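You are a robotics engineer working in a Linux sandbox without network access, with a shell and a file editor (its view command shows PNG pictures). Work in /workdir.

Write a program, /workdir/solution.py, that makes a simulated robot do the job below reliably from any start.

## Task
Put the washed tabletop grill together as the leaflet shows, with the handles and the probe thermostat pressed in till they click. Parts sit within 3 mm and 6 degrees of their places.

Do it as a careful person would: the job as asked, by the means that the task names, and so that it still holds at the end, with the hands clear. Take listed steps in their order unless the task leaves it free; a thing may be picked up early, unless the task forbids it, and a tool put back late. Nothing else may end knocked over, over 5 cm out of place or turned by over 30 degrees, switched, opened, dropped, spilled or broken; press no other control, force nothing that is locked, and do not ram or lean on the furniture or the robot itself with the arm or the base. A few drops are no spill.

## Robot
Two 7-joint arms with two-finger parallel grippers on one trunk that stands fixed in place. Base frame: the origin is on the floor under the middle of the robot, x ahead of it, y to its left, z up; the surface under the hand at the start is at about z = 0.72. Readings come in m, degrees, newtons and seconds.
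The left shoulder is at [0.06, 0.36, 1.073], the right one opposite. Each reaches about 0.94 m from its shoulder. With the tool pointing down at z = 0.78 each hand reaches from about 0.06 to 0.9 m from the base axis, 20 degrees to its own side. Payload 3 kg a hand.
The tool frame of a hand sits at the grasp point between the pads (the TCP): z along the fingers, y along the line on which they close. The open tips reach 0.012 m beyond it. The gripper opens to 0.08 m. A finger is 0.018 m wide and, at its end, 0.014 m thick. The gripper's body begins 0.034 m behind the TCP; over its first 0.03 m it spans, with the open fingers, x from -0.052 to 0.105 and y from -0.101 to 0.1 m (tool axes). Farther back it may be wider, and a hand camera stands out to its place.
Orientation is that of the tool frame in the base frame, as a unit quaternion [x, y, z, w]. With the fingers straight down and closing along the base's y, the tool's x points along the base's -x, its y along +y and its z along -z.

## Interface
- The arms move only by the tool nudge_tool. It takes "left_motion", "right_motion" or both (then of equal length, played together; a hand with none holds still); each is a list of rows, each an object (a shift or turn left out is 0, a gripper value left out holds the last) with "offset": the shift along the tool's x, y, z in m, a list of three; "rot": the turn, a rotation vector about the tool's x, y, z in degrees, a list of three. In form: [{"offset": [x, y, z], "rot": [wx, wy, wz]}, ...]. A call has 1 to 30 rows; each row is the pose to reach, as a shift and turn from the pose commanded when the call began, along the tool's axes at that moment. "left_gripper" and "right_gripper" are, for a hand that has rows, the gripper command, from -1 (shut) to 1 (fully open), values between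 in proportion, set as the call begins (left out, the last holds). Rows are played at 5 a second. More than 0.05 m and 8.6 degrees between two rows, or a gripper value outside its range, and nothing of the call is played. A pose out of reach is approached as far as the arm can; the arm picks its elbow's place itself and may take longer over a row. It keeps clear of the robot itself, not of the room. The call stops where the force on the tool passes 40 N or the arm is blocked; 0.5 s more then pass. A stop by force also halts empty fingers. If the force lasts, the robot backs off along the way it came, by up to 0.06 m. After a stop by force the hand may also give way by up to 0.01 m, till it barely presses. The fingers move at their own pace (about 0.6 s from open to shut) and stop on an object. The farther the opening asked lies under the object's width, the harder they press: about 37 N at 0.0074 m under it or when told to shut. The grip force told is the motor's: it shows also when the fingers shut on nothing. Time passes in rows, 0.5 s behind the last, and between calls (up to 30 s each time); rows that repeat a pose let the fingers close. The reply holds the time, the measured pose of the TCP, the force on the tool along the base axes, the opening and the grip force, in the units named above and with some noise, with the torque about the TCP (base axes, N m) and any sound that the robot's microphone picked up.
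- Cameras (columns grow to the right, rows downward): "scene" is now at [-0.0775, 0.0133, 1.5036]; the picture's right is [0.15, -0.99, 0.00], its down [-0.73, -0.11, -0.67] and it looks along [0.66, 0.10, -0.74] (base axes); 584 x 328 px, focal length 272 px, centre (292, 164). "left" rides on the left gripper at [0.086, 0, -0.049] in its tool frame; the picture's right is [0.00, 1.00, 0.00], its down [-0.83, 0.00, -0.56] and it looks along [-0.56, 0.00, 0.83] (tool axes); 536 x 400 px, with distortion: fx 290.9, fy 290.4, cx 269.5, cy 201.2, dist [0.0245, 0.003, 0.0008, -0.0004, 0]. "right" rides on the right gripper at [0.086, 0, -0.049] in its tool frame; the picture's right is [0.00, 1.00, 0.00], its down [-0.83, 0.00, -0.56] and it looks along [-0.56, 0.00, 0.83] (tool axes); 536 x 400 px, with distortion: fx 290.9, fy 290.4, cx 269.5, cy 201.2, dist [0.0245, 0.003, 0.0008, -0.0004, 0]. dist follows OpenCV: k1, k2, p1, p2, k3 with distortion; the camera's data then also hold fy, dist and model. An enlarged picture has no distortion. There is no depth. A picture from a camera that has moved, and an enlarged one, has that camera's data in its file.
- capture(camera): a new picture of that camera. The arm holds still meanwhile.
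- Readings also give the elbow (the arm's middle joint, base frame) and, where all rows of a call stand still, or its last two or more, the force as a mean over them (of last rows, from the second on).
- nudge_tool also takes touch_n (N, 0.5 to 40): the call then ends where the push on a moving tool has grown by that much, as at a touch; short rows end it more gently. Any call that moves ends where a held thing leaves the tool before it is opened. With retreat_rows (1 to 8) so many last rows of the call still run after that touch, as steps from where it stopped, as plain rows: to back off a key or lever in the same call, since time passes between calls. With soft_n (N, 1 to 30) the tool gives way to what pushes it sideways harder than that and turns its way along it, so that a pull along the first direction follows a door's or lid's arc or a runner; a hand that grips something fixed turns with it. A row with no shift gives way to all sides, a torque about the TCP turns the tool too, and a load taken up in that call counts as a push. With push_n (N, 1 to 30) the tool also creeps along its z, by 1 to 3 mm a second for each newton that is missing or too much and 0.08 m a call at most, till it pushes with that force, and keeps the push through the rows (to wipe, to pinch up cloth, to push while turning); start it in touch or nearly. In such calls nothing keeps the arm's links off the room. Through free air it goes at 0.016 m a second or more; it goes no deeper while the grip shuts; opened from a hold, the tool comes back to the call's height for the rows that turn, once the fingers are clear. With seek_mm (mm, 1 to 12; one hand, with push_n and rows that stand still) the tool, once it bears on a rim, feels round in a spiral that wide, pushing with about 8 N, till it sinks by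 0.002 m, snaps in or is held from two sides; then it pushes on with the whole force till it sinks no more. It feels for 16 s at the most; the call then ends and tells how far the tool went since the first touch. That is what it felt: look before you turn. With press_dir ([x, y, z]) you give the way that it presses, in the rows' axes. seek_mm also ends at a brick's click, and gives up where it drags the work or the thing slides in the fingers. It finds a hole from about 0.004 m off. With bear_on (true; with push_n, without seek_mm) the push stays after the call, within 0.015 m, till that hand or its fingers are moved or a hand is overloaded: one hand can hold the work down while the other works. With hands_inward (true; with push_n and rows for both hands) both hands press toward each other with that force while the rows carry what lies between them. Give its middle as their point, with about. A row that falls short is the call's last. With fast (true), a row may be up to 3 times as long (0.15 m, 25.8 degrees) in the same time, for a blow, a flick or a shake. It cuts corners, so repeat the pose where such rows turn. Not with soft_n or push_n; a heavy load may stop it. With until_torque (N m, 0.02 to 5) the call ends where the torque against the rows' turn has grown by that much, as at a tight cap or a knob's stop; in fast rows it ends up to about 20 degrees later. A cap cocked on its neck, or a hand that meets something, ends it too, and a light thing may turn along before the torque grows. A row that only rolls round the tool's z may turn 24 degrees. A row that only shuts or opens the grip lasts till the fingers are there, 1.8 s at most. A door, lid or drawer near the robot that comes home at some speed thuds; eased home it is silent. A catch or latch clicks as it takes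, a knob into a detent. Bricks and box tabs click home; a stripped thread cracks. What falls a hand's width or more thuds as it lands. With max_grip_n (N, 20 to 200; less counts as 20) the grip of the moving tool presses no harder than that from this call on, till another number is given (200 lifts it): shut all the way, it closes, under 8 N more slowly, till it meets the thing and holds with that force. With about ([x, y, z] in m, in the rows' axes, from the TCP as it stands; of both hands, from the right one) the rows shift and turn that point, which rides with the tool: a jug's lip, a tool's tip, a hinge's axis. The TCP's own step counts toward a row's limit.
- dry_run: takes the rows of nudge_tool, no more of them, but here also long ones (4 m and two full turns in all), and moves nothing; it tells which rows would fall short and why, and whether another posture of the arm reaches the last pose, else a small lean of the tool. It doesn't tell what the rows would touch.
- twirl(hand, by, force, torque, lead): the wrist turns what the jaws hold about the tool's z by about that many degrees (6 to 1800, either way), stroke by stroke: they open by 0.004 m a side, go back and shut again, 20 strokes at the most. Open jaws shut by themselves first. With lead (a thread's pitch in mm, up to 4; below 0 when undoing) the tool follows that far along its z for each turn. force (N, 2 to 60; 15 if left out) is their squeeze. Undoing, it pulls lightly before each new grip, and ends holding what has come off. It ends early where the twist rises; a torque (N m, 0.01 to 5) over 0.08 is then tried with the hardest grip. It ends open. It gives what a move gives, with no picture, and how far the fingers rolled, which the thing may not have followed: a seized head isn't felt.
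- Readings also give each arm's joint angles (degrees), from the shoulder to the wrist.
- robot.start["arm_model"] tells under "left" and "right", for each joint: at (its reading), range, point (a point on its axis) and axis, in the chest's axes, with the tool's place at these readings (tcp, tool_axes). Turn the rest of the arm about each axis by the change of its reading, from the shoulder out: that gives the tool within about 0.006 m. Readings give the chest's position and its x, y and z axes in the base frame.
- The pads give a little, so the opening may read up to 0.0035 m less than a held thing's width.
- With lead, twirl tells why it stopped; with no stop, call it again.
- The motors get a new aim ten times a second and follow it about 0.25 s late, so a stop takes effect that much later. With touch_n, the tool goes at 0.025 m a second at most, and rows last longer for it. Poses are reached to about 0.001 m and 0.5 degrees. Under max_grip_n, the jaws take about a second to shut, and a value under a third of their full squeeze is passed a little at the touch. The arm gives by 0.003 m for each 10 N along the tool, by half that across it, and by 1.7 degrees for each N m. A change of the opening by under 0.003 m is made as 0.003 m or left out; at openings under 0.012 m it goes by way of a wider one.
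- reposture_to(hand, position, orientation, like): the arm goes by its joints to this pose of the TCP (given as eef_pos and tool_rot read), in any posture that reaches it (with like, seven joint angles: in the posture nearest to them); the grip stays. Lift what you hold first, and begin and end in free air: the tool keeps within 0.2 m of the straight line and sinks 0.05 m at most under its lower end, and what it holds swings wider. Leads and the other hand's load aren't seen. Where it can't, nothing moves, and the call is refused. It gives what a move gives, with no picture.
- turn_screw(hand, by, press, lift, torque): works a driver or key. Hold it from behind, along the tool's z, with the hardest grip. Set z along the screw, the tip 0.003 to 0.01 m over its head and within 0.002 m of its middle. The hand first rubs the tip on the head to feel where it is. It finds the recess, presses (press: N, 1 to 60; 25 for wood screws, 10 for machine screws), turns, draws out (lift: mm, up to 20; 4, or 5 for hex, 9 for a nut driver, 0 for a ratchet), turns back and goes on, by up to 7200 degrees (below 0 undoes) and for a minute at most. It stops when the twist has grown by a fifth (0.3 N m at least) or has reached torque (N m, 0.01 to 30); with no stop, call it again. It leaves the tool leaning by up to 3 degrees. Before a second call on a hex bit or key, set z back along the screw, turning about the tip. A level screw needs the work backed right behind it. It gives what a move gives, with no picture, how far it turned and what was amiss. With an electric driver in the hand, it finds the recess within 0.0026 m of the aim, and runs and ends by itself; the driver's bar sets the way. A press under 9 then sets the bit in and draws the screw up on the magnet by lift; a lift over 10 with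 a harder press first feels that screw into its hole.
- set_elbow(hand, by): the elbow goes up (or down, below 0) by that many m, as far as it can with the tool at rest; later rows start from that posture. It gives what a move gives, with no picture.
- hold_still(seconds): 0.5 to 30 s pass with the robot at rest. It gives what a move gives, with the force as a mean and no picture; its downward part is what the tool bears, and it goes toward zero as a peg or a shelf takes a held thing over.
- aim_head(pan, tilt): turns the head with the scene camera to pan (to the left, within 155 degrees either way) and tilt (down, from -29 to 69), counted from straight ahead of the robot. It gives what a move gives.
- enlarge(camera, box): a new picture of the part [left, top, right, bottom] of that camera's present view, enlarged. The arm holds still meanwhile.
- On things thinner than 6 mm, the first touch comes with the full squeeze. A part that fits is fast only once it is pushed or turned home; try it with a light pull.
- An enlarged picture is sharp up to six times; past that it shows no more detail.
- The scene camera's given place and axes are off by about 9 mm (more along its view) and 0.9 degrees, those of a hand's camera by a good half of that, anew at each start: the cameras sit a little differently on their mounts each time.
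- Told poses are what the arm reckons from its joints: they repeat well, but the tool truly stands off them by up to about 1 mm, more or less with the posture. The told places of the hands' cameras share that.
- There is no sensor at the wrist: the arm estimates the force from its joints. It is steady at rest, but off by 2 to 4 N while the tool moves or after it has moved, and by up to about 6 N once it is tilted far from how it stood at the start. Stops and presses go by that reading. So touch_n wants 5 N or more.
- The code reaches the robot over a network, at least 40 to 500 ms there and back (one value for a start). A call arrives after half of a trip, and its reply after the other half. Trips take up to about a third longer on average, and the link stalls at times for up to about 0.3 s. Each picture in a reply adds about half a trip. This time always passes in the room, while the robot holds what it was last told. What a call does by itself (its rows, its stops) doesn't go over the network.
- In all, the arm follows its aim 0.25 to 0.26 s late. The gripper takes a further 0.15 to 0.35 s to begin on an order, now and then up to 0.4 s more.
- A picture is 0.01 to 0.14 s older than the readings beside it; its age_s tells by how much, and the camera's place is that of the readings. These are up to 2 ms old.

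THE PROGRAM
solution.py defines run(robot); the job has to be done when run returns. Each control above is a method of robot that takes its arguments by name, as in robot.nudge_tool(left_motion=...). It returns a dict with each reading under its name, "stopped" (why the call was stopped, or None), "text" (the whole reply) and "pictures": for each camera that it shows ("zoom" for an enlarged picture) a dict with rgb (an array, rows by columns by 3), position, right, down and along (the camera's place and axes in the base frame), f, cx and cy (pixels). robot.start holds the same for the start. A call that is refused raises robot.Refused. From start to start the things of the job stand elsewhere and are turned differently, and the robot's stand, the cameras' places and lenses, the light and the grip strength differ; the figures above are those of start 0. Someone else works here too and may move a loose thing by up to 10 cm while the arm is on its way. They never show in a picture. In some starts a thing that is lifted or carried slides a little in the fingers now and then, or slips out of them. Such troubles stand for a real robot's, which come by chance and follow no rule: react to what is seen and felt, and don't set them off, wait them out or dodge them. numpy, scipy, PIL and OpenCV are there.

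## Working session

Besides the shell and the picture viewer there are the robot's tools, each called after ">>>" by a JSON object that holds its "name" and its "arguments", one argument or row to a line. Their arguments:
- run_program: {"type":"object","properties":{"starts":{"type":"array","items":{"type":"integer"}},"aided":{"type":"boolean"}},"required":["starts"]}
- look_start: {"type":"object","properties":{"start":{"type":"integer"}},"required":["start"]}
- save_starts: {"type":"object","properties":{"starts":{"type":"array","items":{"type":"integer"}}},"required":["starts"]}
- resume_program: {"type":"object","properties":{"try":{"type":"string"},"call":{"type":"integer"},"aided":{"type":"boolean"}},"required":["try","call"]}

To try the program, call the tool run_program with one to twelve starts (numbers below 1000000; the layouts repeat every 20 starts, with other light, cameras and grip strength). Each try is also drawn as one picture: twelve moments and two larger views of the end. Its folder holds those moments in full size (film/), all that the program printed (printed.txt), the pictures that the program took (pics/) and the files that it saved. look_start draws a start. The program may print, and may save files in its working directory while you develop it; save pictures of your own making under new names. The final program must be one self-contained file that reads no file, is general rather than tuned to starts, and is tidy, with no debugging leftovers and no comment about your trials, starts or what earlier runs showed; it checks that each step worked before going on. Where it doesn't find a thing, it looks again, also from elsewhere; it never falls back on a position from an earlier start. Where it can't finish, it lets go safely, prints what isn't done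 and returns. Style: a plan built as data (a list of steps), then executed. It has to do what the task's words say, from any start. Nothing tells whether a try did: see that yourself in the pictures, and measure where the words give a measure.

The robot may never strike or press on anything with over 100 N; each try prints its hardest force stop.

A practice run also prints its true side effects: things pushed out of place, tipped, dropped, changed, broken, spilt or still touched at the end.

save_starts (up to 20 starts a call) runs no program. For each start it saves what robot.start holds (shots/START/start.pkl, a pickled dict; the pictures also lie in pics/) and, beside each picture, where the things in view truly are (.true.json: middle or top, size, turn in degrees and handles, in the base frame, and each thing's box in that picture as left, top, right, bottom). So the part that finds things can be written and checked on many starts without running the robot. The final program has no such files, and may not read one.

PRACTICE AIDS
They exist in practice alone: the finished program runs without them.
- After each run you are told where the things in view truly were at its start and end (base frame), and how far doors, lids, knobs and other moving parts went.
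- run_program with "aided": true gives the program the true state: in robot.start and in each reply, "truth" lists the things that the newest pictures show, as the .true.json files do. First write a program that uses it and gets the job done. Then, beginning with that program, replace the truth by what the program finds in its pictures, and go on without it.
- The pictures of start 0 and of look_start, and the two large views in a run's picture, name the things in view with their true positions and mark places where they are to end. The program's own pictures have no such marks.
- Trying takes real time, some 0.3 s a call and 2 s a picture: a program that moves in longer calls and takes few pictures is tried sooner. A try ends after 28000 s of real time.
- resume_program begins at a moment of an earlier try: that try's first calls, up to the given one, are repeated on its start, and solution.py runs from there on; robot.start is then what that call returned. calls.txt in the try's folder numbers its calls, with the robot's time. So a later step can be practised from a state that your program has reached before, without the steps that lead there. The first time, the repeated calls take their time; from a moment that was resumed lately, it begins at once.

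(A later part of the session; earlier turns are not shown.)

```bash
cd /workdir; cat src/e_arm.py
```

```text
# ----------------------------------------------------------------------------------------------------------- arms

class Camera:
    """A camera on a carrier: a hand, or for the head camera the robot's base."""

    def __init__(self, robot, name, carrier):
        self.robot, self.name = robot, name
        self.first = View(robot.start["pictures"][name])
        self.place = inv(carrier) @ self.first.told
        self.mount = np.eye(4)
        self.focal_scale = 1.0

    def picture(self, carrier, points=None, most=5.0):
        frame = self.first.size
        low, high = np.zeros(2), frame.astype(float)
        if points is not None:
            local = apply(inv(carrier @ self.place @ self.mount), points)
            pixels = self.first.focal * local[:, :2] / np.maximum(local[:, 2:], 0.02) + self.first.centre
            pixels = np.clip(pixels, low, high)
            size = frame * np.clip(np.max((np.ptp(pixels, axis=0) + 10) / frame), 1 / most, 1)
            low = np.clip((pixels.min(0) + pixels.max(0) - size) / 2, 0, frame - size)
            high = low + size
        box = [int(round(v)) for v in (*low, *high)]
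        view = View(self.robot.enlarge(camera=self.name, box=box)["pictures"]["zoom"], self.mount)
        view.focal *= self.focal_scale
        return view


class Arm:
    """One arm with its hand and camera. Moves are given as poses of the tool in the base frame."""
    ROW_SHIFT, ROW_TURN = 0.044, 7.8

    def __init__(self, robot, name):
        self.robot, self.name = robot, name
        self.side = 1 if name == "left" else -1
        self.reply = robot.start
        model = robot.start["arm_model"][name]
        chest = shift(*robot.start["chest position"])
        chest[:3, :3] = np.array(robot.start["chest axes"]).T
        tool = shift(*model["tcp"])
        tool[:3, :3] = Rotation.from_matrix(np.array(model["tool_axes"]).T).as_matrix()
        self.rest_tool = chest @ tool
        self.rest_angles = np.array(model["at"])
        self.points = apply(chest, model["point"])
        self.axes = unit(np.array(model["axis"])) @ chest[:3, :3].T
        self.limits = np.array(model["range"])
        self.camera = Camera(robot, name, self.pose)
        self.aim = None                 # the commanded pose, while the tool is pressed away from it
        self.load = None                # the part in the fingers
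        self.hold = None                # how it was grasped
        self.grip = None                # its pose in the tool's frame
        self.clicked = False
        self.home = shift(0.42, 0.46 * self.side, 1.02) @ DOWN

    # kinematics

    def forward(self, angles):
        """The tool's pose, and the points and axes of the joints."""
        moved, points, axes = np.eye(4), np.zeros((7, 3)), np.zeros((7, 3))
        for i, change in enumerate(np.radians(angles - self.rest_angles)):
            points[i], axes[i] = moved[:3, :3] @ self.points[i] + moved[:3, 3], moved[:3, :3] @ self.axes[i]
            joint = np.eye(4)
            joint[:3, :3] = cv2.Rodrigues(self.axes[i] * change)[0]
            joint[:3, 3] = self.points[i] - joint[:3, :3] @ self.points[i]
            moved = moved @ joint
        return moved @ self.rest_tool, points, axes

    def solve(self, pose):
        """The joint angles that reach a pose with the elbow up, or None."""
        towards = pose[:3, 3] - 0.2 * pose[:3, 2] - self.points[0]
        if np.linalg.norm(towards) > 0.83:
            return None
        swing = np.degrees(np.arctan2(towards[1], towards[0])) * self.axes[0, 2]
        angles = np.array([swing, 20.0, 0.0, 110.0, 0.0, 50.0, 0.0])
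        reached, _, axes = self.forward(angles)
        rest = Rotation.from_matrix(pose[:3, :3] @ reached[:3, :3].T).as_quat()
        angles[6] = np.degrees(2 * np.arctan2(rest[:3] @ axes[6], rest[3]))
        pull = np.array([0, 0, 1, 0, 0.08, 0, 0]) * 3e-5
        for _ in range(30):
            reached, points, axes = self.forward(angles)
            error = np.r_[pose[:3, 3] - reached[:3, 3], cv2.Rodrigues(pose[:3, :3] @ reached[:3, :3].T)[0].ravel()]
            if np.linalg.norm(error) < 2e-4:
                middle = self.limits[6].mean()
                angles[6] = (angles[6] - middle + 180) % 360 - 180 + middle
                return angles
            slopes = np.c_[np.cross(axes, reached[:3, 3] - points), axes]
            step = np.linalg.solve(slopes @ slopes.T + np.diag(pull + 5e-6), slopes @ error - pull * np.radians(angles))
            angles += np.degrees(step) * min(1, 0.5 / np.abs(step).max())
            angles[3] = max(angles[3], 29.0)
        return None

    def strain(self, pose):
        """How awkward a pose is: near zero where it is easy, infinite where it is not to be used."""
        angles = self.solve(pose)
        if angles is None:
            return np.inf
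        room = np.minimum(angles - self.limits[:, 0], self.limits[:, 1] - angles)
        margins = np.array([room.min() - 3, (angles[3] - 38) * 0.8, angles[5] + 10, (115 - abs(angles[4])) * 0.6])
        return np.inf if margins.min() < 0 else float(np.sum((np.maximum(25 - margins, 0) / 12) ** 2))

    # readings

    @property
    def pose(self):
        pose = shift(*self.reply[self.name + "_eef_pos"])
        pose[:3, :3] = Rotation.from_quat(self.reply[self.name + "_tool_rot"]).as_matrix()
        return pose

    @property
    def angles(self):
        return np.array(self.reply[self.name + "_joint angles"])

    @property
    def force(self):
        return np.array(self.reply[self.name + "_wrist_force"])

    @property
    def opening(self):
        return self.reply[self.name + "_finger_gap"] / MM

    @property
    def squeezes(self):
        return self.reply[self.name + "_gripper_force"] > 5

    def bodies(self, tool, gap=None):
        """The hand at a pose, with what it holds."""
        hand = [(finger_shape(round(self.opening if gap is None else gap)), tool), (PALM, tool)]
        return hand + ([(self.load.kind.shape, tool @ self.grip)] if self.load else [])

    def limbs(self):
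        """The upper arm and the forearm where they are now."""
        shape, points = Shape(1000), self.forward(self.angles)[1] / MM
        shape.rod(points[1], points[3], 150)
        shape.rod(points[3], points[5], 130)
        return shape, np.eye(4)

    # moves

    def note(self, reply):
        """Takes in the reply to a move; returns why the move was stopped, if it was."""
        self.reply, self.aim = reply, None
        self.clicked |= bool(re.search(r"heard:.*(snap|click)", reply["text"]))
        if self.load:
            self.load.pose = self.pose @ self.grip
            if "left the tool" in (reply["stopped"] or ""):
                part, self.load = self.load, None
                raise Lost(part, "slipped out of the fingers")
        return reply["stopped"]

    def play(self, poses, gap=None, **options):
        """Plays one call of rows; returns why it was stopped, if it was."""
        back = inv(self.pose if self.aim is None else self.aim)
        steps = [as_step(back @ pose) for pose in poses]
        options[self.name + "_motion"] = [{"offset": s[:3].tolist(), "rot": np.degrees(s[3:]).tolist()} for s in steps]
        if gap is not None:
            options[self.name + "_gripper"] = float(np.clip(2 * gap / OPEN - 1, -1, 1))
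        try:
            stopped = self.note(self.robot.nudge_tool(**options))
        except self.robot.Refused as refusal:
            raise Trouble("a move of the %s hand was refused (%s)" % (self.name, refusal))
        pressed = np.linalg.norm(self.force) > 9 and apart(self.pose, poses[-1])[0] < 0.015
        if pressed and not stopped and "push_n" not in options:
            self.aim = poses[-1]
        return stopped

    def pace(self, path, speed=1.0):
        """Rows along a list of poses, which begin and end gently."""
        path = [self.pose] + list(path)
        steps = [as_step(inv(a) @ b) for a, b in zip(path, path[1:])]
        sizes = [max(np.linalg.norm(s[:3]) / self.ROW_SHIFT, np.degrees(np.linalg.norm(s[3:])) / self.ROW_TURN, 1e-6)
                 for s in steps]
        marks = np.r_[0, np.cumsum(sizes)] / speed
        count = int(np.ceil(marks[-1] + 1))
        strides = np.ones(count)
        strides[[0, -1]] = 0.5
        poses = []
        for at in np.cumsum(strides) / strides.sum() * marks[-1]:
            i = min(np.searchsorted(marks, at, "right") - 1, len(steps) - 1)
            poses.append(path[i] @ as_pose(steps[i] * (at - marks[i]) / (marks[i + 1] - marks[i])))
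        return poses

    def go(self, *path, speed=1.0, gap=None, rest=1, **options):
        """Moves along straight pieces through the poses; returns why it was stopped, if it was."""
        poses = self.pace(path, speed) + [path[-1]] * rest
        while poses:
            count = len(poses) if len(poses) <= 30 and self.short_turn(poses) else 20
            part, poses = poses[:count], poses[count:]
            stopped = self.play(part, gap, **options)
            if stopped:
                return stopped
            distance, angle = apart(self.pose, part[-1])
            if poses and (distance > 0.004 or angle > 0.5):
                if distance > 0.02 or angle > 5:
                    return "fell short"
                poses.insert(0, part[-1])
        return None

    def short_turn(self, poses):
        return max(apart(self.pose, pose)[1] for pose in poses) < 170

    def move(self, *path, **options):
        """Like go, for a way that has to be free."""
        stopped = self.go(*path, **options)
        if stopped:
            raise Trouble("the %s hand could not go on (%s)" % (self.name, stopped))

    def settle(self, pose):
        """Goes gently to a pose, and once more if the joints have stuck short of it."""
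        for _ in range(2):
            self.move(pose, speed=0.3)
            distance, angle = apart(self.pose, pose)
            if distance < 1 * MM and angle < 0.6:
                break

    def feel(self, pose, force, stride=1.2, expected=np.inf):
        """Creeps to a pose, by so many millimetres a row, till it is there or the push has grown by the force.

        The felt force is noisy, so a touch that comes more than the expected millimetres early is tried again.
        """
        stopped = self.go(pose, speed=stride * MM / self.ROW_SHIFT, touch_n=force)
        if stopped and apart(self.pose, pose)[0] > expected * MM:
            return self.feel(pose, force + 1, stride)
        return stopped

    def seek(self, direction, force):
        """Feels round for the opening that the held part has missed, and pushes it in."""
        self.play([self.pose] * 3, push_n=force, seek_mm=4, press_dir=(direction @ self.pose[:3, :3]).tolist())

    def swing(self, tool, start, end):
        """Tips a hanging part up or down, from one share of its angle to another; tool is the pose at the first."""
        if not self.hold.hang:
            return tool
        level = tool @ self.grip @ inv(self.hold.tip(start))
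        path = [level @ self.hold.tip(share) @ inv(self.grip) for share in np.linspace(start, end, 8)]
        self.go(*path[1:], speed=0.25, touch_n=20)
        return path[-1]

    def set_gap(self, gap):
        self.play([self.pose] * 4, gap)

    def route(self, pose, height):
        """A path at a height from over the tool to over a pose, on which the wrist turns as its joints allow."""
        start, goal = self.solve(self.pose), self.solve(pose)
        if goal is None:
            raise Trouble("a pose is out of the %s arm's reach" % self.name)
        start = self.angles if start is None else start
        a, b = self.pose[:3, 3], pose[:3, 3]
        a, b = np.r_[a[:2], max(a[2], height)], np.r_[b[:2], max(b[2], height)]
        first, last = (inv(self.forward(angles)[0]) @ end for angles, end in ((start, self.pose), (goal, pose)))
        path = []
        for share in np.linspace(0, 1, 9):
            between = self.forward(start + (goal - start) * share)[0]
            between = between @ as_pose(as_step(first) * (1 - share) + as_step(last) * share)
            if self.load and self.hold.hang:
                between = turn(z=heading(between) - heading(self.pose)) @ self.pose
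            between[:3, 3] = a + (b - a) * share
            path.append(between)
        return path

    def raise_elbow(self):
        """Brings the elbow back up if it has swung to a side."""
        angles = self.solve(self.pose)
        if angles is None:
            return
        if np.linalg.norm(self.forward(angles)[1][3] - self.forward(self.angles)[1][3]) > 0.06:
            self.note(self.robot.set_elbow(hand=self.name, by=0.2))

    # pictures

    def viewpoint(self, target, bearing, slant, distance, roll=0.0):
        """The tool pose from which the camera looks at a target, along a bearing and a slant from straight down."""
        eye = shift(*target) @ turn(z=bearing) @ turn(y=-slant) @ turn(z=90) @ turn(x=180) @ turn(z=roll)
        return eye @ shift(z=-distance) @ inv(self.camera.place @ self.camera.mount)

    def picture(self, points=None):
        """An enlarged picture that takes in the points, or the camera's whole view."""
        view = self.camera.picture(self.pose, points)
        view.tool = view.told @ inv(self.camera.place)
        view.blockers = [(finger_shape(round(self.opening)), view.tool)]
        return view
```

```bash
cd /workdir; cat exp/trace.py; cat exp/e9.py; cat runs/016_start11/log.txt | cut -c1-220 | head -70
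```

```text
# ---- development tracing
import pickle, time, sys, traceback, base64
from PIL import Image, ImageDraw
np.set_printoptions(precision=2,suppress=True,linewidth=200)
def log(*a): print(*a,file=open("log.txt","a"))
def rel(A,B): s=as_step(inv(A)@B); return np.r_[s[:3]*1000,np.degrees(s[3:])].round(1)
class Proxy:
    def __init__(s,r): s._r=r; s.n=0; s.start=r.start; s.Refused=r.Refused; s.t=0
    def __getattr__(s,name):
        def call(**k):
            s.n+=1; out=getattr(s._r,name)(**k); s.t=out.get('time',s.t)
            extra=[l for l in out['text'].split('\n') if any(w in l.lower() for w in('sound','heard','click','thud'))]
            if extra: log('   #%d SOUND'%s.n,extra)
            return out
        return call
G={}
def who(d=2):
    f=sys._getframe(d); names=[]
    while f and len(names)<3: names.append(f.f_code.co_name); f=f.f_back
    return '<'.join(names)
_play=Arm.play
def play(s,poses,gap=None,**o):
    st=_play(s,poses,gap,**o); opt={k:v for k,v in o.items()}
    log('   #%d t%.0f %s %s n%d'%(G['r'].n,G['r'].t,s.name[0],who(),len(poses)),'g%s'%gap if gap is not None else '',opt or '','err',rel(poses[-1],s.pose),'F',s.force,'gap',s.opening.__round__(1),'q',s.angles.round().astype(int) if len(poses)>8 else '',(st or '')[:100].replace('the force on the tool changed by as much as was asked','TOUCH').split('; the comm')[0], s.reply['text'][:400].split('\n')[0] if 'seek_mm' in o else '')
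    return st
Arm.play=play
def overlay(view,items,others=()):
    im=cv2.resize(view.rgb,None,fx=1.5,fy=1.5,interpolation=cv2.INTER_CUBIC)
    for shape,pose in items:
        e=Edges(view,shape,pose,3,others)
        if not e.count: continue
        o,c=e.nearest(1.2)
        for p,oo,cc in zip(e.pixels,o,c):
            q=(p+.5)*1.5-.5; cv2.circle(im,(int(q[0]*16),int(q[1]*16)),14,(0,255,0) if cc>.3 and abs(oo)<1.3 else (255,0,255),-1,cv2.LINE_AA,4)
    return im
def pack(v): return dict(rgb=v.rgb,f=v.focal,cx=v.centre[0]+.5,cy=v.centre[1]+.5,position=v.pose[:3,3],right=v.pose[:3,0],down=v.pose[:3,1],along=v.pose[:3,2],tool=getattr(v,'tool',None),blockers=[(b.planes,b.frame,p) for b,p in v.blockers])
KINDS=[v for v in list(globals().values()) if isinstance(v,Kind)]
def sname(shape): return 'housing' if shape is HOUSING else next((k.name for k in KINDS if k.shape is shape),'?')
_fit=fit
def fit(shape,pose,views,doubt,others=()):
    f=_fit(shape,pose,views,doubt,others); w=sys._getframe(1).f_code.co_name
    if w=='best_fit': w=sys._getframe(2).f_code.co_name
    if w not in('candidates','<listcomp>','<genexpr>','sight_housing','sight_pads'):
        G['k']=G.get('k',0)+1; tag='f%03d_%s_%s'%(G['k'],w,sname(shape).split()[-1])
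        each=[_fit(shape,f.pose,[v],spread(*[.001]*6),others) for v in views] if len(views)>1 else []
        log('  FIT',tag,'%.2f/%d'%(f.score,f.count),' '.join('%.2f/%d'%(e.score,e.count) for e in each),'moved',rel(pose,f.pose),'in housing',rel(G['job'].bench.housing,f.pose) if G['job'].bench else '')
        pickle.dump(dict(shape=sname(shape),pose=pose,found=f.pose,views=[pack(v) for v in views],doubt=doubt,others=[(sname(s),p) for s,p in others]),open(tag+'.pkl','wb'))
        if shape is not HOUSING or f.score<.6:
            ims=[overlay(v,[(shape,f.pose)],others) for v in views]; h=max(i.shape[0] for i in ims)
            Image.fromarray(np.hstack([np.pad(i,((0,h-i.shape[0]),(0,0),(0,0))) for i in ims])).save(tag+'.jpg',quality=85)
    return f
_rec=Scout.recognise
def recognise(s,kind,views,*a,**k):
    t=time.time(); b=s.bench; n=len(b.parts)
    for v in views:
        if not hasattr(v,'saved'): G['v']=v.saved=G.get('v',0)+1; pickle.dump(pack(v),open('v%02d.pkl'%G['v'],'wb'))
    if not b.missing(kind): return
    out=_rec(s,kind,views,*a,**k)
    log('  RECOGNISE',kind.name,'v',[v.saved for v in views],[rel(b.housing,p.pose) for p in b.parts[n:]],'missing',b.missing(kind),'scores',G.pop('cand',''),'%.0fs'%(time.time()-t))
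    return out
Scout.recognise=recognise
_cand=Bench.candidates
def candidates(s,*a):
    out=_cand(s,*a); best=[]
    for f in out:
        if all(np.linalg.norm(apply(f.pose,a[0].shape.middle)-apply(g.pose,a[0].shape.middle))>.008 for g in best): best.append(f)
    G['cand']=[round(float(f.score),2) for f in best[:a[0].count+2]]; return out
Bench.candidates=candidates
def state(job):
    b=job.bench; seats=[p[1] for p in PLAN]
    return dict(housing=b.housing,table=b.table,parts=[(p.kind.name,p.pose,p.seated,seats.index(p.place) if p.place in seats else None) for p in b.parts],holders=[(sname(s),p) for s,p in b.holders],
        cams=[(c.place,c.mount,c.focal_scale) for c in(job.arms[1].camera,job.arms[0].camera,job.head)],start=G['start'],k=G.get('k',0))
def kind_of(n): return next(k for k in KINDS if k.name==n)
def restore(robot,st):
    robot.start=st['start']; G['start']=st['start']; G['k']=st['k']
    for c in st['start']['pictures'].values(): c['rgb']=np.zeros(c['shape'],'u1')
    job=Job(robot); job.bench=Bench(st['table']); job.bench.housing=st['housing']
    job.bench.parts=[Part(kind_of(n),p,None if i is None else PLAN[i][1],s) for n,p,s,i in st['parts']]; job.bench.holders=[(kind_of(n).shape,p) for n,p in st['holders']]
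    for c,(pl,m,f) in zip((job.arms[1].camera,job.arms[0].camera,job.head),st['cams']): c.place,c.mount[:],c.focal_scale=pl,m,f
    r=robot.hold_still(seconds=.5)
    for a in job.arms: a.reply=r
    for c in st['start']['pictures'].values(): del c['rgb']
    return job
_take=Job.take
def take(s,part,move):
    log(' TAKE',part.kind.name,move.arm.name,'hold',part.kind.holds.index(move.hold),'slack',move.slack,'at',rel(s.bench.housing,part.pose),'to',rel(np.eye(4),move.place.pose))
    return _take(s,part,move)
Job.take=take
_recover=Job.recover
def recover(s,arm,trouble):
    log(' TROUBLE',repr(trouble),'call',G['r'].n); Image.fromarray(s.overview().rgb).save('trouble%04d.jpg'%G['r'].n); return _recover(s,arm,trouble)
Job.recover=recover
_is_at=Job.is_at
def is_at(s,part,pose):
    ok=_is_at(s,part,pose); log('  ISAT',ok,rel(part.pose,pose)); return ok
Job.is_at=is_at
_insert=Job.insert
def insert(s,arm,place,goal):
    ok=_insert(s,arm,place,goal); log('  INSERT',ok,'off',((arm.pose[:3,3]-goal[:3,3])/MM).round(1),'clicked',arm.clicked); return ok
Job.insert=insert
_do=Job.carry_out
def do(s,kind,seat):
    i=next(i for i,p in enumerate(PLAN) if p[1] is seat)
    log('STEP',i,kind.name,'call',G['r'].n,'t %.0f'%G['r'].t,'real %.0f'%(time.time()-G['t0'])); pickle.dump(state(s),open('state%02d.pkl'%i,'wb'))
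    return _do(s,kind,seat)
Job.carry_out=do
_init=Job.__init__
def init(s,robot): _init(s,robot); G['job']=s
Job.__init__=init
_run=run
def run(robot):
    G['t0']=time.time(); robot=G['r']=Proxy(robot)
    try:
        if RESUME:
            st=pickle.loads(base64.b64decode(RESUME)); job=restore(robot,st); robot.n=st['call']+1; main(job,st['step'])
        else:
            G['start']={k:v for k,v in robot.start.items() if k not in('truth','pictures')}
            G['start']['pictures']={c:{**{k:v for k,v in p.items() if k!='rgb'},'shape':p['rgb'].shape} for c,p in robot.start['pictures'].items()}
            _run(robot)
    except Exception as e:
        log(traceback.format_exc()); print('EXC',repr(e)[:150])
    log('END t %.0f real %.0f calls %d'%(robot.t,time.time()-G['t0'],robot.n))
def main(job,step):
    for kind,seat in PLAN[step:STOP]: job.carry_out(kind,seat)
    job.withdraw()
RESUME=None; STOP=None

def tr(r):
    H=G['job'].bench.table[:3,3]
    return ' '.join('%s(%.0f,%.0f,%.0f|%s,%s)'%(t['name'][0],*(np.array(t['centre'])-H)*1000,t['yaw'],t['tilt']) for t in r.get('truth',[]) if 'guard' in t['name'] or 'rack' in t['name'])
_p2=Arm.play
def play2(s,poses,gap=None,**o):
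    st=_play(s,poses,gap,**o); w=who()
    if G.get('on'):
        r=s.robot.capture(camera='scene') if G.get('cap') else s.reply
        t=tr(r); log('   #%d %s %s'%(G['r'].n,s.name[0],w),'F',s.force,'gap %.1f'%s.opening,'z %.0f'%(s.pose[2,3]*1000-720),'STOP' if st else '',t if t!=G.get('last') else ''); G['last']=t
    return st
Arm.play=play2
_t2=Job.take
def take2(s,part,move):
    G['cap']=True; _t2(s,part,move)
Job.take=take2
def _run(robot):
    job=Job(robot); job.get_bearings(); job.survey([SIDE_GUARD,BACK_GUARD]); G['on']=True
    for kind,seat in PLAN[10:13]: job.carry_out(kind,seat)
    job.withdraw()
  FIT f001_calibrate_? 0.99/82  moved [ 0.2  0.7 -0.8  0.   0.  -0.1] in housing [ 62.9  53.7 250.2 169.1  60.7  -0.1]
  FIT f002_calibrate_? 0.95/82  moved [-0.5 -0.4 -0.1  0.   0.  -0. ] in housing [-98.8 -80.  229.3 -56.7 160.2   5.9]
  FIT f003_get_bearings_housing 0.93/1565  moved [ 4.5  1.  -4.2  0.6 -0.3  0.5] in housing [ 8.3  6.2 -7.2  1.  -0.4 -0.4]
  RECOGNISE long splash guard v [1, 2] [array([198. , -53.8,   4.2,  -2.9,  -2.3,  84.2])] missing 0 scores [0.85, 0.62, 0.61] 6s
  RECOGNISE sloped splash guard v [1, 2] [array([172.8, -50.3,   5.2,   3.1,  -2.9, -95.4]), array([148.5, -48.4,   5. ,   2.7,  -3.6, -95.7])] missing 0 scores [0.81, 0.8, 0.65, 0.64] 19s
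STEP 10 sloped splash guard call 32 t 62 real 90
 TAKE sloped splash guard left hold 10 slack -4 at [148.5 -48.4   5.    2.7  -3.6 -95.7] to [  5.  128.6  44.    1.    0.    0. ]
   #34 l go<move<travel F [-2.   0.5 -1.3] gap 9.3 z 118  l(196,-54,39|-96.0,4) s(171,-51,39|-96.0,4) s(146,-49,39|-96.0,4)
  FIT f004_take_guard 0.98/226  moved [-0.6 -0.3 -0.2  0.5  0.5  0.2] in housing [148.3 -47.8   4.7   3.4  -3.6 -95.6]
   #37 l go<move<settle F [-0.8  0.5  0.2] gap 9.3 z 96  
   #39 l go<feel<take F [-1.4  0.   0.1] gap 9.3 z 72  
   #41 l go<feel<take F [-0.5  0.7  0.3] gap 9.3 z 64  
   #43 l set_gap<take<take F [-2.6  1.3  0.3] gap 1.6 z 64  l(196,-54,39|-96.0,4) s(171,-51,39|-96.0,4) s(146,-49,39|-96.0,7)
   #45 l go<feel<take F [-0.1  0.4 -1.5] gap 1.6 z 95  l(197,-54,39|-96.0,4) s(172,-51,39|-96.0,4) s(147,-48,70|-96.0,8)
   #47 l go<move<travel F [-1.5 -0.2 -3.1] gap 1.6 z 140  l(197,-54,39|-96.0,4) s(172,-51,39|-96.0,4) s(147,-49,114|-96.0,8)
   #49 l go<move<travel F [ 1.8 -0.2 -2.5] gap 1.6 z 152  l(197,-54,39|-96.0,4) s(172,-51,39|-96.0,4) s(5,128,127|0.0,1)
  FIT f005_follow_housing_housing 0.88/1505  moved [-0.1 -0.1 -0.   0.  -0.   0. ] in housing [-0.1 -0.1 -0.   0.  -0.   0. ]
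  FIT f006_close_view_housing 0.95/500  moved [ 0.9  0.2  0.2 -0.  -0.   0. ] in housing [ 0.9  0.2  0.2 -0.  -0.   0. ]
  FIT f007_line_up_guard 0.89/134 0.95/68 0.83/66 moved [ 2.   0.2 -0.8 -0.1 -0.9  0. ] in housing [  6.  128.8  92.2   0.9  -0.7  -0. ]
   #53 l go<move<line_up F [ 1.   0.6 -2. ] gap 1.6 z 153  l(197,-54,39|-96.0,4) s(172,-51,39|-96.0,4) s(5,127,127|0.0,1)
   #55 l go<move<settle F [-1.2 -0.4 -0.9] gap 1.6 z 133  l(197,-54,39|-96.0,4) s(172,-51,39|-96.0,4) s(5,128,108|0.0,1)
  FIT f008_follow_housing_housing 0.87/1399  moved [ 0.  0. -0.  0.  0.  0.] in housing [ 0.  0. -0.  0.  0.  0.]
  FIT f009_close_view_housing 0.93/445  moved [ 0.  -0.1 -0.3 -0.   0.  -0. ] in housing [ 0.9  0.  -0.2 -0.  -0.  -0. ]
  FIT f010_line_up_guard 0.95/135 0.97/70 0.93/65 moved [ 0.3 -0.  -0.3 -0.  -0.  -0. ] in housing [  5.  128.1  72.6   0.9  -0.2  -0.1]
   #59 l go<move<settle F [-0.9 -1.  -1.1] gap 1.6 z 133  l(197,-54,39|-96.0,4) s(172,-51,39|-96.0,4) s(5,128,107|0.0,1)
   #61 l go<feel<insert F [-0.9  0.4  0.4] gap 1.6 z 105 STOP l(197,-54,39|-96.0,4) s(172,-51,39|-96.0,4) s(5,128,79|0.0,1)
  INSERT True off [-0.1  0.3 -0.2] clicked False
   #63 l set_gap<let_go<put F [-1.4  0.1  0. ] gap 10.6 z 105  l(197,-54,39|-96.0,4) s(172,-51,39|-96.0,4) s(5,128,79|0.0,2)
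   #65 l go<move<let_go F [-1.6 -0.1 -1.5] gap 10.6 z 160  
  FIT f011_follow_housing_housing 0.85/1489  moved [ 0. -0. -0.  0. -0. -0.] in housing [ 0. -0. -0.  0. -0. -0.]
  FIT f012_close_view_housing 0.90/506  moved [ 0.1 -0.   0.1 -0.  -0.   0. ] in housing [ 0.9  0.  -0.  -0.  -0.   0. ]
  FIT f013_verify_guard 0.85/357 0.92/212 0.72/145 moved [ 0.5  0.3 -0.2  0.7 -0.   0.1] in housing [  5.4 128.9  43.8   1.7  -0.    0.1]
  FIT f014_verify_guard 0.85/358 0.92/214 0.74/144 moved [ 0.4  0.3 -0.4  0.7  0.2  0.1] in housing [  5.4 129.   43.6   1.7   0.2   0.1]
  ISAT True [ 0.5  0.3 -0.2  0.7 -0.   0.1]
  ISAT True [ 0.5  0.3 -0.2  0.7 -0.   0.1]
STEP 11 sloped splash guard call 67 t 109 real 146
 TAKE sloped splash guard left hold 12 slack -8 at [172.9 -50.3   5.2   3.1  -2.9 -95.4] to [   5.  -128.6   44.    -1.     0.     0. ]
   #69 l go<move<travel F [-1.   2.4 -1.3] gap 10.6 z 116  
  FIT f015_take_guard 0.92/219  moved [-0.2  1.  -0.4  0.1  0.1 -0.4] in housing [174.  -50.2   4.8   3.2  -2.9 -95.8]
   #72 l go<move<settle F [-2.5  1.4 -0.9] gap 10.6 z 95  
   #74 l go<feel<take F [-1.2  1.6 -2. ] gap 10.6 z 72  
   #76 l go<feel<take F [-1.8  0.9 -2.5] gap 10.6 z 65  
   #78 l set_gap<take<take F [-3.   0.4 -2.3] gap 1.6 z 64  l(209,-54,38|-94.0,10) s(175,-52,39|-94.0,11) s(5,128,79|0.0,2)
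   #80 l go<feel<take F [-0.9  0.7 -3.5] gap 1.6 z 94  l(210,-54,38|-94.0,10) s(176,-52,69|-94.0,11) s(5,128,79|0.0,2)
   #82 l go<move<travel F [-0.9  0.5 -1.5] gap 1.6 z 154  l(210,-54,38|-94.0,10) s(175,-51,129|-94.0,11) s(5,128,79|0.0,2)
   #84 l go<move<travel F [-0.1  1.2 -1.6] gap 1.6 z 154  l(210,-54,38|-94.0,10) s(6,-128,128|0.0,1) s(5,128,79|0.0,2)
  FIT f016_follow_housing_housing 0.83/1128  moved [ 0.1 -0.1 -0.   0.  -0.  -0. ] in housing [ 0.1 -0.1 -0.   0.  -0.  -0. ]
  FIT f017_close_view_housing 0.94/610  moved [ 0.7  0.3 -0.   0.  -0.   0. ] in housing [ 0.7  0.3 -0.   0.  -0.   0. ]
  FIT f018_line_up_guard 0.95/82 0.95/78 0.13/4 moved [ 0.4  0.5 -0.7  0.1 -0.   0.1] in housing [   4.9 -128.8   93.2   -1.1   -0.2    0.1]
   #88 l go<move<line_up F [ 0.   1.3 -1.4] gap 1.6 z 153  l(210,-54,38|-94.0,10) s(6,-129,128|0.0,1) s(5,128,79|0.0,2)
   #90 l go<move<settle F [-1.1  0.3 -2.5] gap 1.6 z 133  l(210,-54,38|-94.0,10) s(6,-128,107|0.0,1) s(5,128,79|0.0,2)
  FIT f019_follow_housing_housing 0.81/925  moved [ 0.   0.1 -0.  -0.  -0.  -0. ] in housing [ 0.   0.1 -0.  -0.  -0.  -0. ]
  FIT f020_close_view_housing 0.94/618  moved [ 0.1 -0.  -0.1  0.  -0.   0. ] in housing [ 0.9  0.2 -0.1  0.  -0.   0. ]
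  FIT f021_line_up_guard 0.99/82 0.98/78 0.13/4 moved [ 0.3  0.1 -0.   0.1 -0.   0.1] in housing [   5.  -128.4   72.4   -1.    -0.2    0.2]
   #94 l go<move<settle F [-1.4  0.7 -2. ] gap 1.6 z 132  
   #96 l go<move<settle F [-1.2  1.1 -2. ] gap 1.6 z 133  l(210,-54,38|-94.0,10) s(6,-129,107|0.0,1) s(5,128,79|0.0,2)
   #98 l go<feel<insert F [-0.3 -0.8 -0.4] gap 1.6 z 105 STOP l(210,-54,38|-94.0,10) s(6,-129,79|0.0,1) s(5,128,79|0.0,2)
  INSERT True off [ 0.3 -0.5  0.4] clicked False
   #100 l set_gap<let_go<put F [-0.4 -0.9 -0.7] gap 10.6 z 105  l(210,-54,38|-94.0,10) s(6,-127,79|0.0,5) s(5,128,79|0.0,2)
   #102 l go<move<let_go F [ 0.3  0.2 -0.9] gap 10.6 z 158  l(210,-54,38|-94.0,10) s(6,-126,79|0.0,6) s(5,128,79|0.0,2)
  FIT f022_follow_housing_housing 0.82/1037  moved [-0. -0. -0.  0. -0. -0.] in housing [-0. -0. -0.  0. -0. -0.]
  FIT f023_close_view_housing 0.89/604  moved [-0.1  0.1 -0.   0.   0.   0. ] in housing [ 0.8  0.3 -0.1  0.  -0.   0. ]
  FIT f024_verify_guard 0.83/249 0.82/215 0.89/34 moved [ 0.9  0.7  1.9 -1.3 -0.6  1.7] in housing [   5.9 -127.8   45.8   -2.3   -0.6    1.7]
  FIT f025_verify_guard 0.83/243 0.83/213 0.91/32 moved [ 0.8 -0.9  2.5 -4.4 -0.4  0.1] in housing [   5.8 -129.4   46.5   -5.4   -0.4    0.1]
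  ISAT True [ 0.9  0.7  1.9 -1.3 -0.6  1.7]
  ISAT True [ 0.9  0.7  1.9 -1.3 -0.6  1.7]
STEP 12 long splash guard call 104 t 145 real 196
 TAKE long splash guard left hold 2 slack -12 at [198.  -53.6   4.2  -2.9  -2.3  84.2] to [89.4  0.  44.   0.8  0.8 90. ]
   #106 l go<move<travel F [-0.9  1.  -0.5] gap 10.6 z 123  
  FIT f026_take_guard 0.63/184  moved [ 0.1 -1.7 -0.   0.4 -0.1  1.4] in housing [196.2 -53.5   4.1   2.5  -3.5 -94.3]
```

```bash
cd /workdir; sed -n '70,400p' runs/016_start11/log.txt | grep -v 'go<move\|follow_housing\|close_view' | cut -c1-190 | head -60
```

```text
  FIT f026_take_guard 0.63/184  moved [ 0.1 -1.7 -0.   0.4 -0.1  1.4] in housing [196.2 -53.5   4.1   2.5  -3.5 -94.3]
  FIT f027_take_guard 0.63/184  moved [ 0.4 -2.4  0.2 -0.1 -0.   1.4] in housing [195.5 -53.7   4.2   2.2  -3.  -94.3]
   #111 l go<feel<take F [-1.6  0.4 -2.9] gap 10.6 z 80  
   #113 l go<feel<take F [-2.3  0.5 -0.1] gap 10.4 z 74  l(210,-54,38|-94.0,11) s(6,-126,79|0.0,6) s(5,128,79|0.0,2)
   #115 l set_gap<take<take F [-1.2  0.2 -2.1] gap 0.0 z 73  l(210,-54,38|-94.0,10) s(6,-126,79|0.0,6) s(5,128,79|0.0,2)
   #117 l go<feel<take F [-1.8  0.8 -3.2] gap 0.0 z 103  
  FIT f030_line_up_guard 0.35/110 0.65/60 0.13/51 moved [ 2.8  1.3 -0.2 -0.1 -1.6 -0.5] in housing [ 89.9  -2.   93.6  -2.2  -0.4 -90.6]
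  FIT f031_line_up_guard 0.41/113 0.78/58 0.18/55 moved [ 7.9  1.3 -4.7 -0.1 -3.7  0. ] in housing [ 89.8  -7.1  89.1  -3.9  -2.1 -90. ]
 TROUBLE Trouble('the long splash guard cannot be made out in the fingers') call 124
   #127 l go<feel<recover F [-0.1  1.5 -0.2] gap 0.0 z 104  
   #129 l go<feel<recover F [ 0.1  1.7 -0.9] gap 0.0 z 76 STOP 
   #131 l set_gap<let_go<recover F [ 0.2  1.4 -1.4] gap 10.0 z 76  
  RECOGNISE long splash guard v [3, 4] [array([207.7, -53.8,   4.5,   4.8,   4.9,  85.6])] missing 0 scores [0.85, 0.62, 0.6] 7s
  RECOGNISE long splash guard v [5, 6] [array([206.8, -54.1,   4.7,   5.9,   5.6,  85.9])] missing 0 scores [0.81, 0.57, 0.57] 3s
  RECOGNISE long splash guard v [7, 8] [array([207.6, -53.6,   4.1,   5.1,   6. ,  84.9])] missing 0 scores [0.74, 0.59, 0.56] 2s
  FIT f032_examine_guard 0.91/232  moved [ 0.4  2.5 -0.1  2.5 -0.1 -0. ] in housing [204.3 -53.4   4.6   8.2   7.7  85.6]
  RECOGNISE long splash guard v [9, 10] [array([204.3, -53.4,   4.6,   8.2,   7.7,  85.6])] missing 0 scores [0.73, 0.59, 0.56] 6s
  FIT f033_examine_guard 0.91/232  moved [ 0.4  2.1 -0.3  2.3 -0.3  0.1] in housing [204.4 -53.4   4.4   8.2   7.8  85.5]
  RECOGNISE long splash guard v [11, 12] [array([204.4, -53.4,   4.4,   8.2,   7.8,  85.5])] missing 0 scores [0.67, 0.59, 0.56] 6s
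  FIT f034_examine_guard 0.90/232  moved [ 0.3  2.1 -0.3  2.5 -0.1  0. ] in housing [204.5 -53.5   4.5   8.2   7.7  85.5]
  FIT f035_examine_guard 0.67/232  moved [-0.1  1.5 -1.3  2.4 -0.1  0.1] in housing [220.  -35.5   2.9  -0.9  -0.9  86. ]
  RECOGNISE long splash guard v [13, 14] [array([220. , -35.5,   2.9,  -0.9,  -0.9,  86. ])] missing 0 scores [0.62, 0.6, 0.56] 9s
 TAKE long splash guard left hold 3 slack 20 at [220.  -35.5   2.9  -0.9  -0.9  86. ] to [89.4  0.  44.   0.8  0.8 90. ]
  FIT f036_take_guard 0.85/113  moved [ 0.   0.2 -0.1  0.  -0.1 -0. ] in housing [219.8 -35.5   2.8  -0.8  -0.9  85.9]
  FIT f037_take_guard 0.85/113  moved [ 0.   0.2 -0.1  0.1 -0.1 -0. ] in housing [219.8 -35.5   2.8  -0.8  -0.9  85.9]
   #188 l go<feel<take F [-2.1  2.1 -1.9] gap 10.0 z 78  
   #190 l go<feel<take F [-2.9  2.9  0.9] gap 8.3 z 76 STOP l(215,-55,39|-95.0,7) s(6,-126,79|0.0,6) s(5,128,79|0.0,2)
   #192 l go<feel<feel F [-1.9  2.8 -3.1] gap 10.4 z 72 STOP l(225,-56,38|-88.0,10) s(6,-126,79|0.0,6) s(5,128,79|0.0,2)
   #196 l set_gap<take<take F [-2.2  3.1 -1. ] gap 2.6 z 74  l(226,-55,40|-87.0,13) s(6,-126,79|0.0,6) s(5,128,79|0.0,2)
   #198 l go<feel<take F [ 0.6  2.2 -3.9] gap 1.8 z 102  l(230,-55,69|-84.0,18) s(6,-126,79|0.0,6) s(5,128,79|0.0,2)
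  FIT f040_line_up_guard 0.55/126 0.95/79 0.13/45 moved [ 1.1  0.4  0.4 -0.  -0.   0. ] in housing [89.3  0.7 94.4  0.5  0.9 90. ]
  FIT f041_line_up_guard 0.96/161 0.99/79 0.92/63 moved [-19.1   0.2  -2.2  -0.1  -1.2   0.1] in housing [ 89.5 -19.6  91.9   1.4   0.   90.1]
  FIT f044_line_up_guard 0.91/237 0.99/79 0.87/158 moved [ 0.1 -0.1  0.  -0.  -0.2  0. ] in housing [89.4  0.2 72.5  1.   0.8 90.1]
   #214 l go<feel<insert F [-0.6  0.9  0.8] gap 1.8 z 114 STOP l(90,0,79|-90.0,2) s(6,-126,79|0.0,6) s(5,128,79|0.0,2)
  INSERT True off [-0.4 -0.2 -0.5] clicked False
   #216 l set_gap<let_go<put F [0.2 0.8 0.7] gap 10.8 z 114  
  FIT f047_verify_guard 0.92/366 0.97/149 0.89/218 moved [-0.4 -1.2  0.5 -0.6  0.3 -0. ] in housing [90.5 -0.4 44.5  0.1  0.6 90. ]
  ISAT True [-0.4 -1.2  0.5 -0.6  0.3 -0. ]
  ISAT True [-0.4 -1.2  0.5 -0.6  0.3 -0. ]
END t 271 real 367 calls 222
```

```bash
cd /workdir; cat exp/refit.py; cat exp/truth.py; sed -n 1,60p exp/plan1.py; ./py -c "
from exp.truth import *
" 2>&1 | tail -1; cat py
```

```text
from dev import *
import dev
KINDS=[v for v in list(vars(dev).values()) if isinstance(v,Kind)]
def rel(A,B): s=as_step(inv(A)@B); return np.r_[s[:3]*1000,np.degrees(s[3:])].round(1)
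def shp(n): return HOUSING if n=='housing' else next(k.shape for k in KINDS if k.name==n)
def unpack(p):
    v=View(p); v.tool=p.get('tool'); v.blockers=[]
    for planes,frame,pose in p['blockers']:
        b=Shape(); b.planes,b.frame=planes,frame; v.blockers.append((b,pose))
    return v
def loadfit(f):
    d=pickle.load(open(f,'rb')); d['shape']=shp(d['shape']); d['views']=[unpack(p) for p in d['views']]; d['others']=[(shp(n),p) for n,p in d['others'] if n!='?']; return d
if __name__=='__main__':
    fs=sorted(glob.glob(sys.argv[1])); R={}
    for f in fs:
        d=loadfit(f); s=f.split('_')[-1][:5]
        for fin,ne,k in eval(sys.argv[2]):
            Edges.FINEST=fin*MM; dev.NEFF=ne
            r=fit(d['shape'],d['pose'],d['views'],d['doubt']*k,d['others']); m=rel(d['pose'],r.pose)
            s+=' | %.2f %s'%(r.score,' '.join('%4.1f'%x for x in m)); R.setdefault((fin,ne,k),[]).append(np.r_[r.score,abs(m)])
        if len(sys.argv)>3: print(s)
    for k,v in R.items(): print(k,np.mean(v,0),np.min(v,0)[0].round(2))
import json,glob,numpy as np
def truth(n):
    out=[]
    for c in('scene','left','right'):
        for t in json.load(open(f'/workdir/shots/{n}/pics/000_{c}.true.json'))['things']:
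            if not any(o['name']==t['name'] and np.allclose(o['centre'],t['centre'],atol=2e-3) for o in out): out.append(t)
    return out
from dev import *
from exp.truth import truth
import time
class Rb: pass
def bench_of(n):
    rb=Rb(); rb.start=pickle.load(open(f'shots/{n}/start.pkl','rb')); job=Job(rb); T=truth(n)
    h=[t for t in T if t['name']=='grill housing'][0]['centre']; B=job.bench=Bench(shift(h[0],h[1],.72))
    for k in {p[0].name:p[0] for p in PLAN}.values():
        for t in T:
            if t['name']!=k.name: continue
            r=k.rests[1] if k is INSULATOR and t['centre'][2]<.73 else np.eye(4)
            p=shift(*t['centre'])@turn(z=t["yaw"]+(0 if "guard" in k.name else 90))@r@shift(*-k.shape.middle)
            if k is PLATE: p[2,3]=.726
            if k is HANDLE: p[2,3]=.727
            if r[2,2]<.5: p[2,3]=.729
            B.parts.append(Part(k,p))
        if k is THERMOSTAT and B.missing(k): B.parts.append(Part(k,B.housing@mm(-95,-235,6)))
    job.find=lambda k:None
    return job
def step(job,kind,seat):
    B=job.bench; s=[]
    for _ in range(5):
        try: part,m=job.choose(kind,seat)
        except Trouble: s.append('FAIL'); part=sorted(B.loose(kind),key=lambda p:p.pose[0,3])[0]; break
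        tool=part.pose@m.pick_twin@m.hold.pose@turn(x=m.slack); t2=mm(z=m.place.drop)@B.housing@m.place.pose@m.place_twin@m.hold.pose
        c=max(m.arm.strain(tool),m.arm.strain(t2))
        s.append('%s%d%s%s'%(m.arm.name[0],kind.holds.index(m.hold),'s%d'%m.slack if m.slack else '','(%.0f)'%c if c>3 else ''))
        part.pose=B.housing@m.place.pose@m.place_twin
        if m.place is seat: break
    part.pose=B.housing@seat.pose; part.seated=True
    return '+'.join(s)
def one(n):
    job=bench_of(n); s='%2d'%n; t0=time.time()
    for kind,seat in PLAN: s+=' %s:%s'%(kind.name.split()[-1][:3],step(job,kind,seat) if job.bench.loose(kind) else 'none')
    return s+' %.0fs'%(time.time()-t0)
if __name__=='__main__':
    from multiprocessing import Pool
    for r in Pool(2).imap(one,eval(sys.argv[1])): print(r)
def why(n,k):
    job=bench_of(n); B=job.bench
    for kind,seat in PLAN[:k]: step(job,kind,seat)
    kind,seat=PLAN[k]; explain(job,sorted(B.loose(kind),key=lambda p:p.pose[0,3])[0],seat)
def explain(job,part,seat):
    B=job.bench; kind=part.kind
    print('==',kind.name,(part.pose[:3,3]-B.housing[:3,3])*1000,heading(part.pose))
    for nm,pose,slacks in(('pick',part.pose,kind.slack),('place',mm(z=seat.drop)@B.housing@seat.pose,[0])):
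        for arm in job.arms:
            s=''
            for i,h in enumerate(kind.holds):
                o=[(arm.strain(pose@t@h.pose@turn(x=sl))+abs(sl)/4,pose@t@h.pose@turn(x=sl)) for t in kind.twins for sl in slacks if (pose@t@h.pose)[2,2]<-.55]
                if not o: continue
                c,tool=min(o,key=lambda x:x[0])
                names=[('hous',(HOUSING,B.housing)),('surr',(SURROUNDINGS,B.table))]+[(p.kind.name[-5:],p.body) for p in B.parts if p is not part]
                r=min((room_between([(sh,tool)],[b])*1000,hn+'/'+nm2) for nm2,b in names for hn,sh in(('f',finger_shape(h.opening)),('p',PALM)))
                s+=' %d:%.0f,%.0f%s'%(i,c,r[0],r[1] if r[0]<2 else '')
                if np.isinf(c) and len(kind.holds)<4: s+=str(arm.solve(tool))
            print('  ',nm,arm.name[0],s)
def from_state(f):
    st=pickle.load(open(f,'rb')); n=int(f.split('start')[1].split('/')[0]); rb=Rb(); rb.start=pickle.load(open(f'shots/{n%20}/start.pkl','rb')); job=Job(rb)
    K={k.name:k for k,_ in PLAN}; B=job.bench=Bench(st['table']); B.housing=st['housing']
#!/bin/bash
cd /workdir; PYTHONPATH=/workdir:$PYTHONPATH exec python3 "$@"
```

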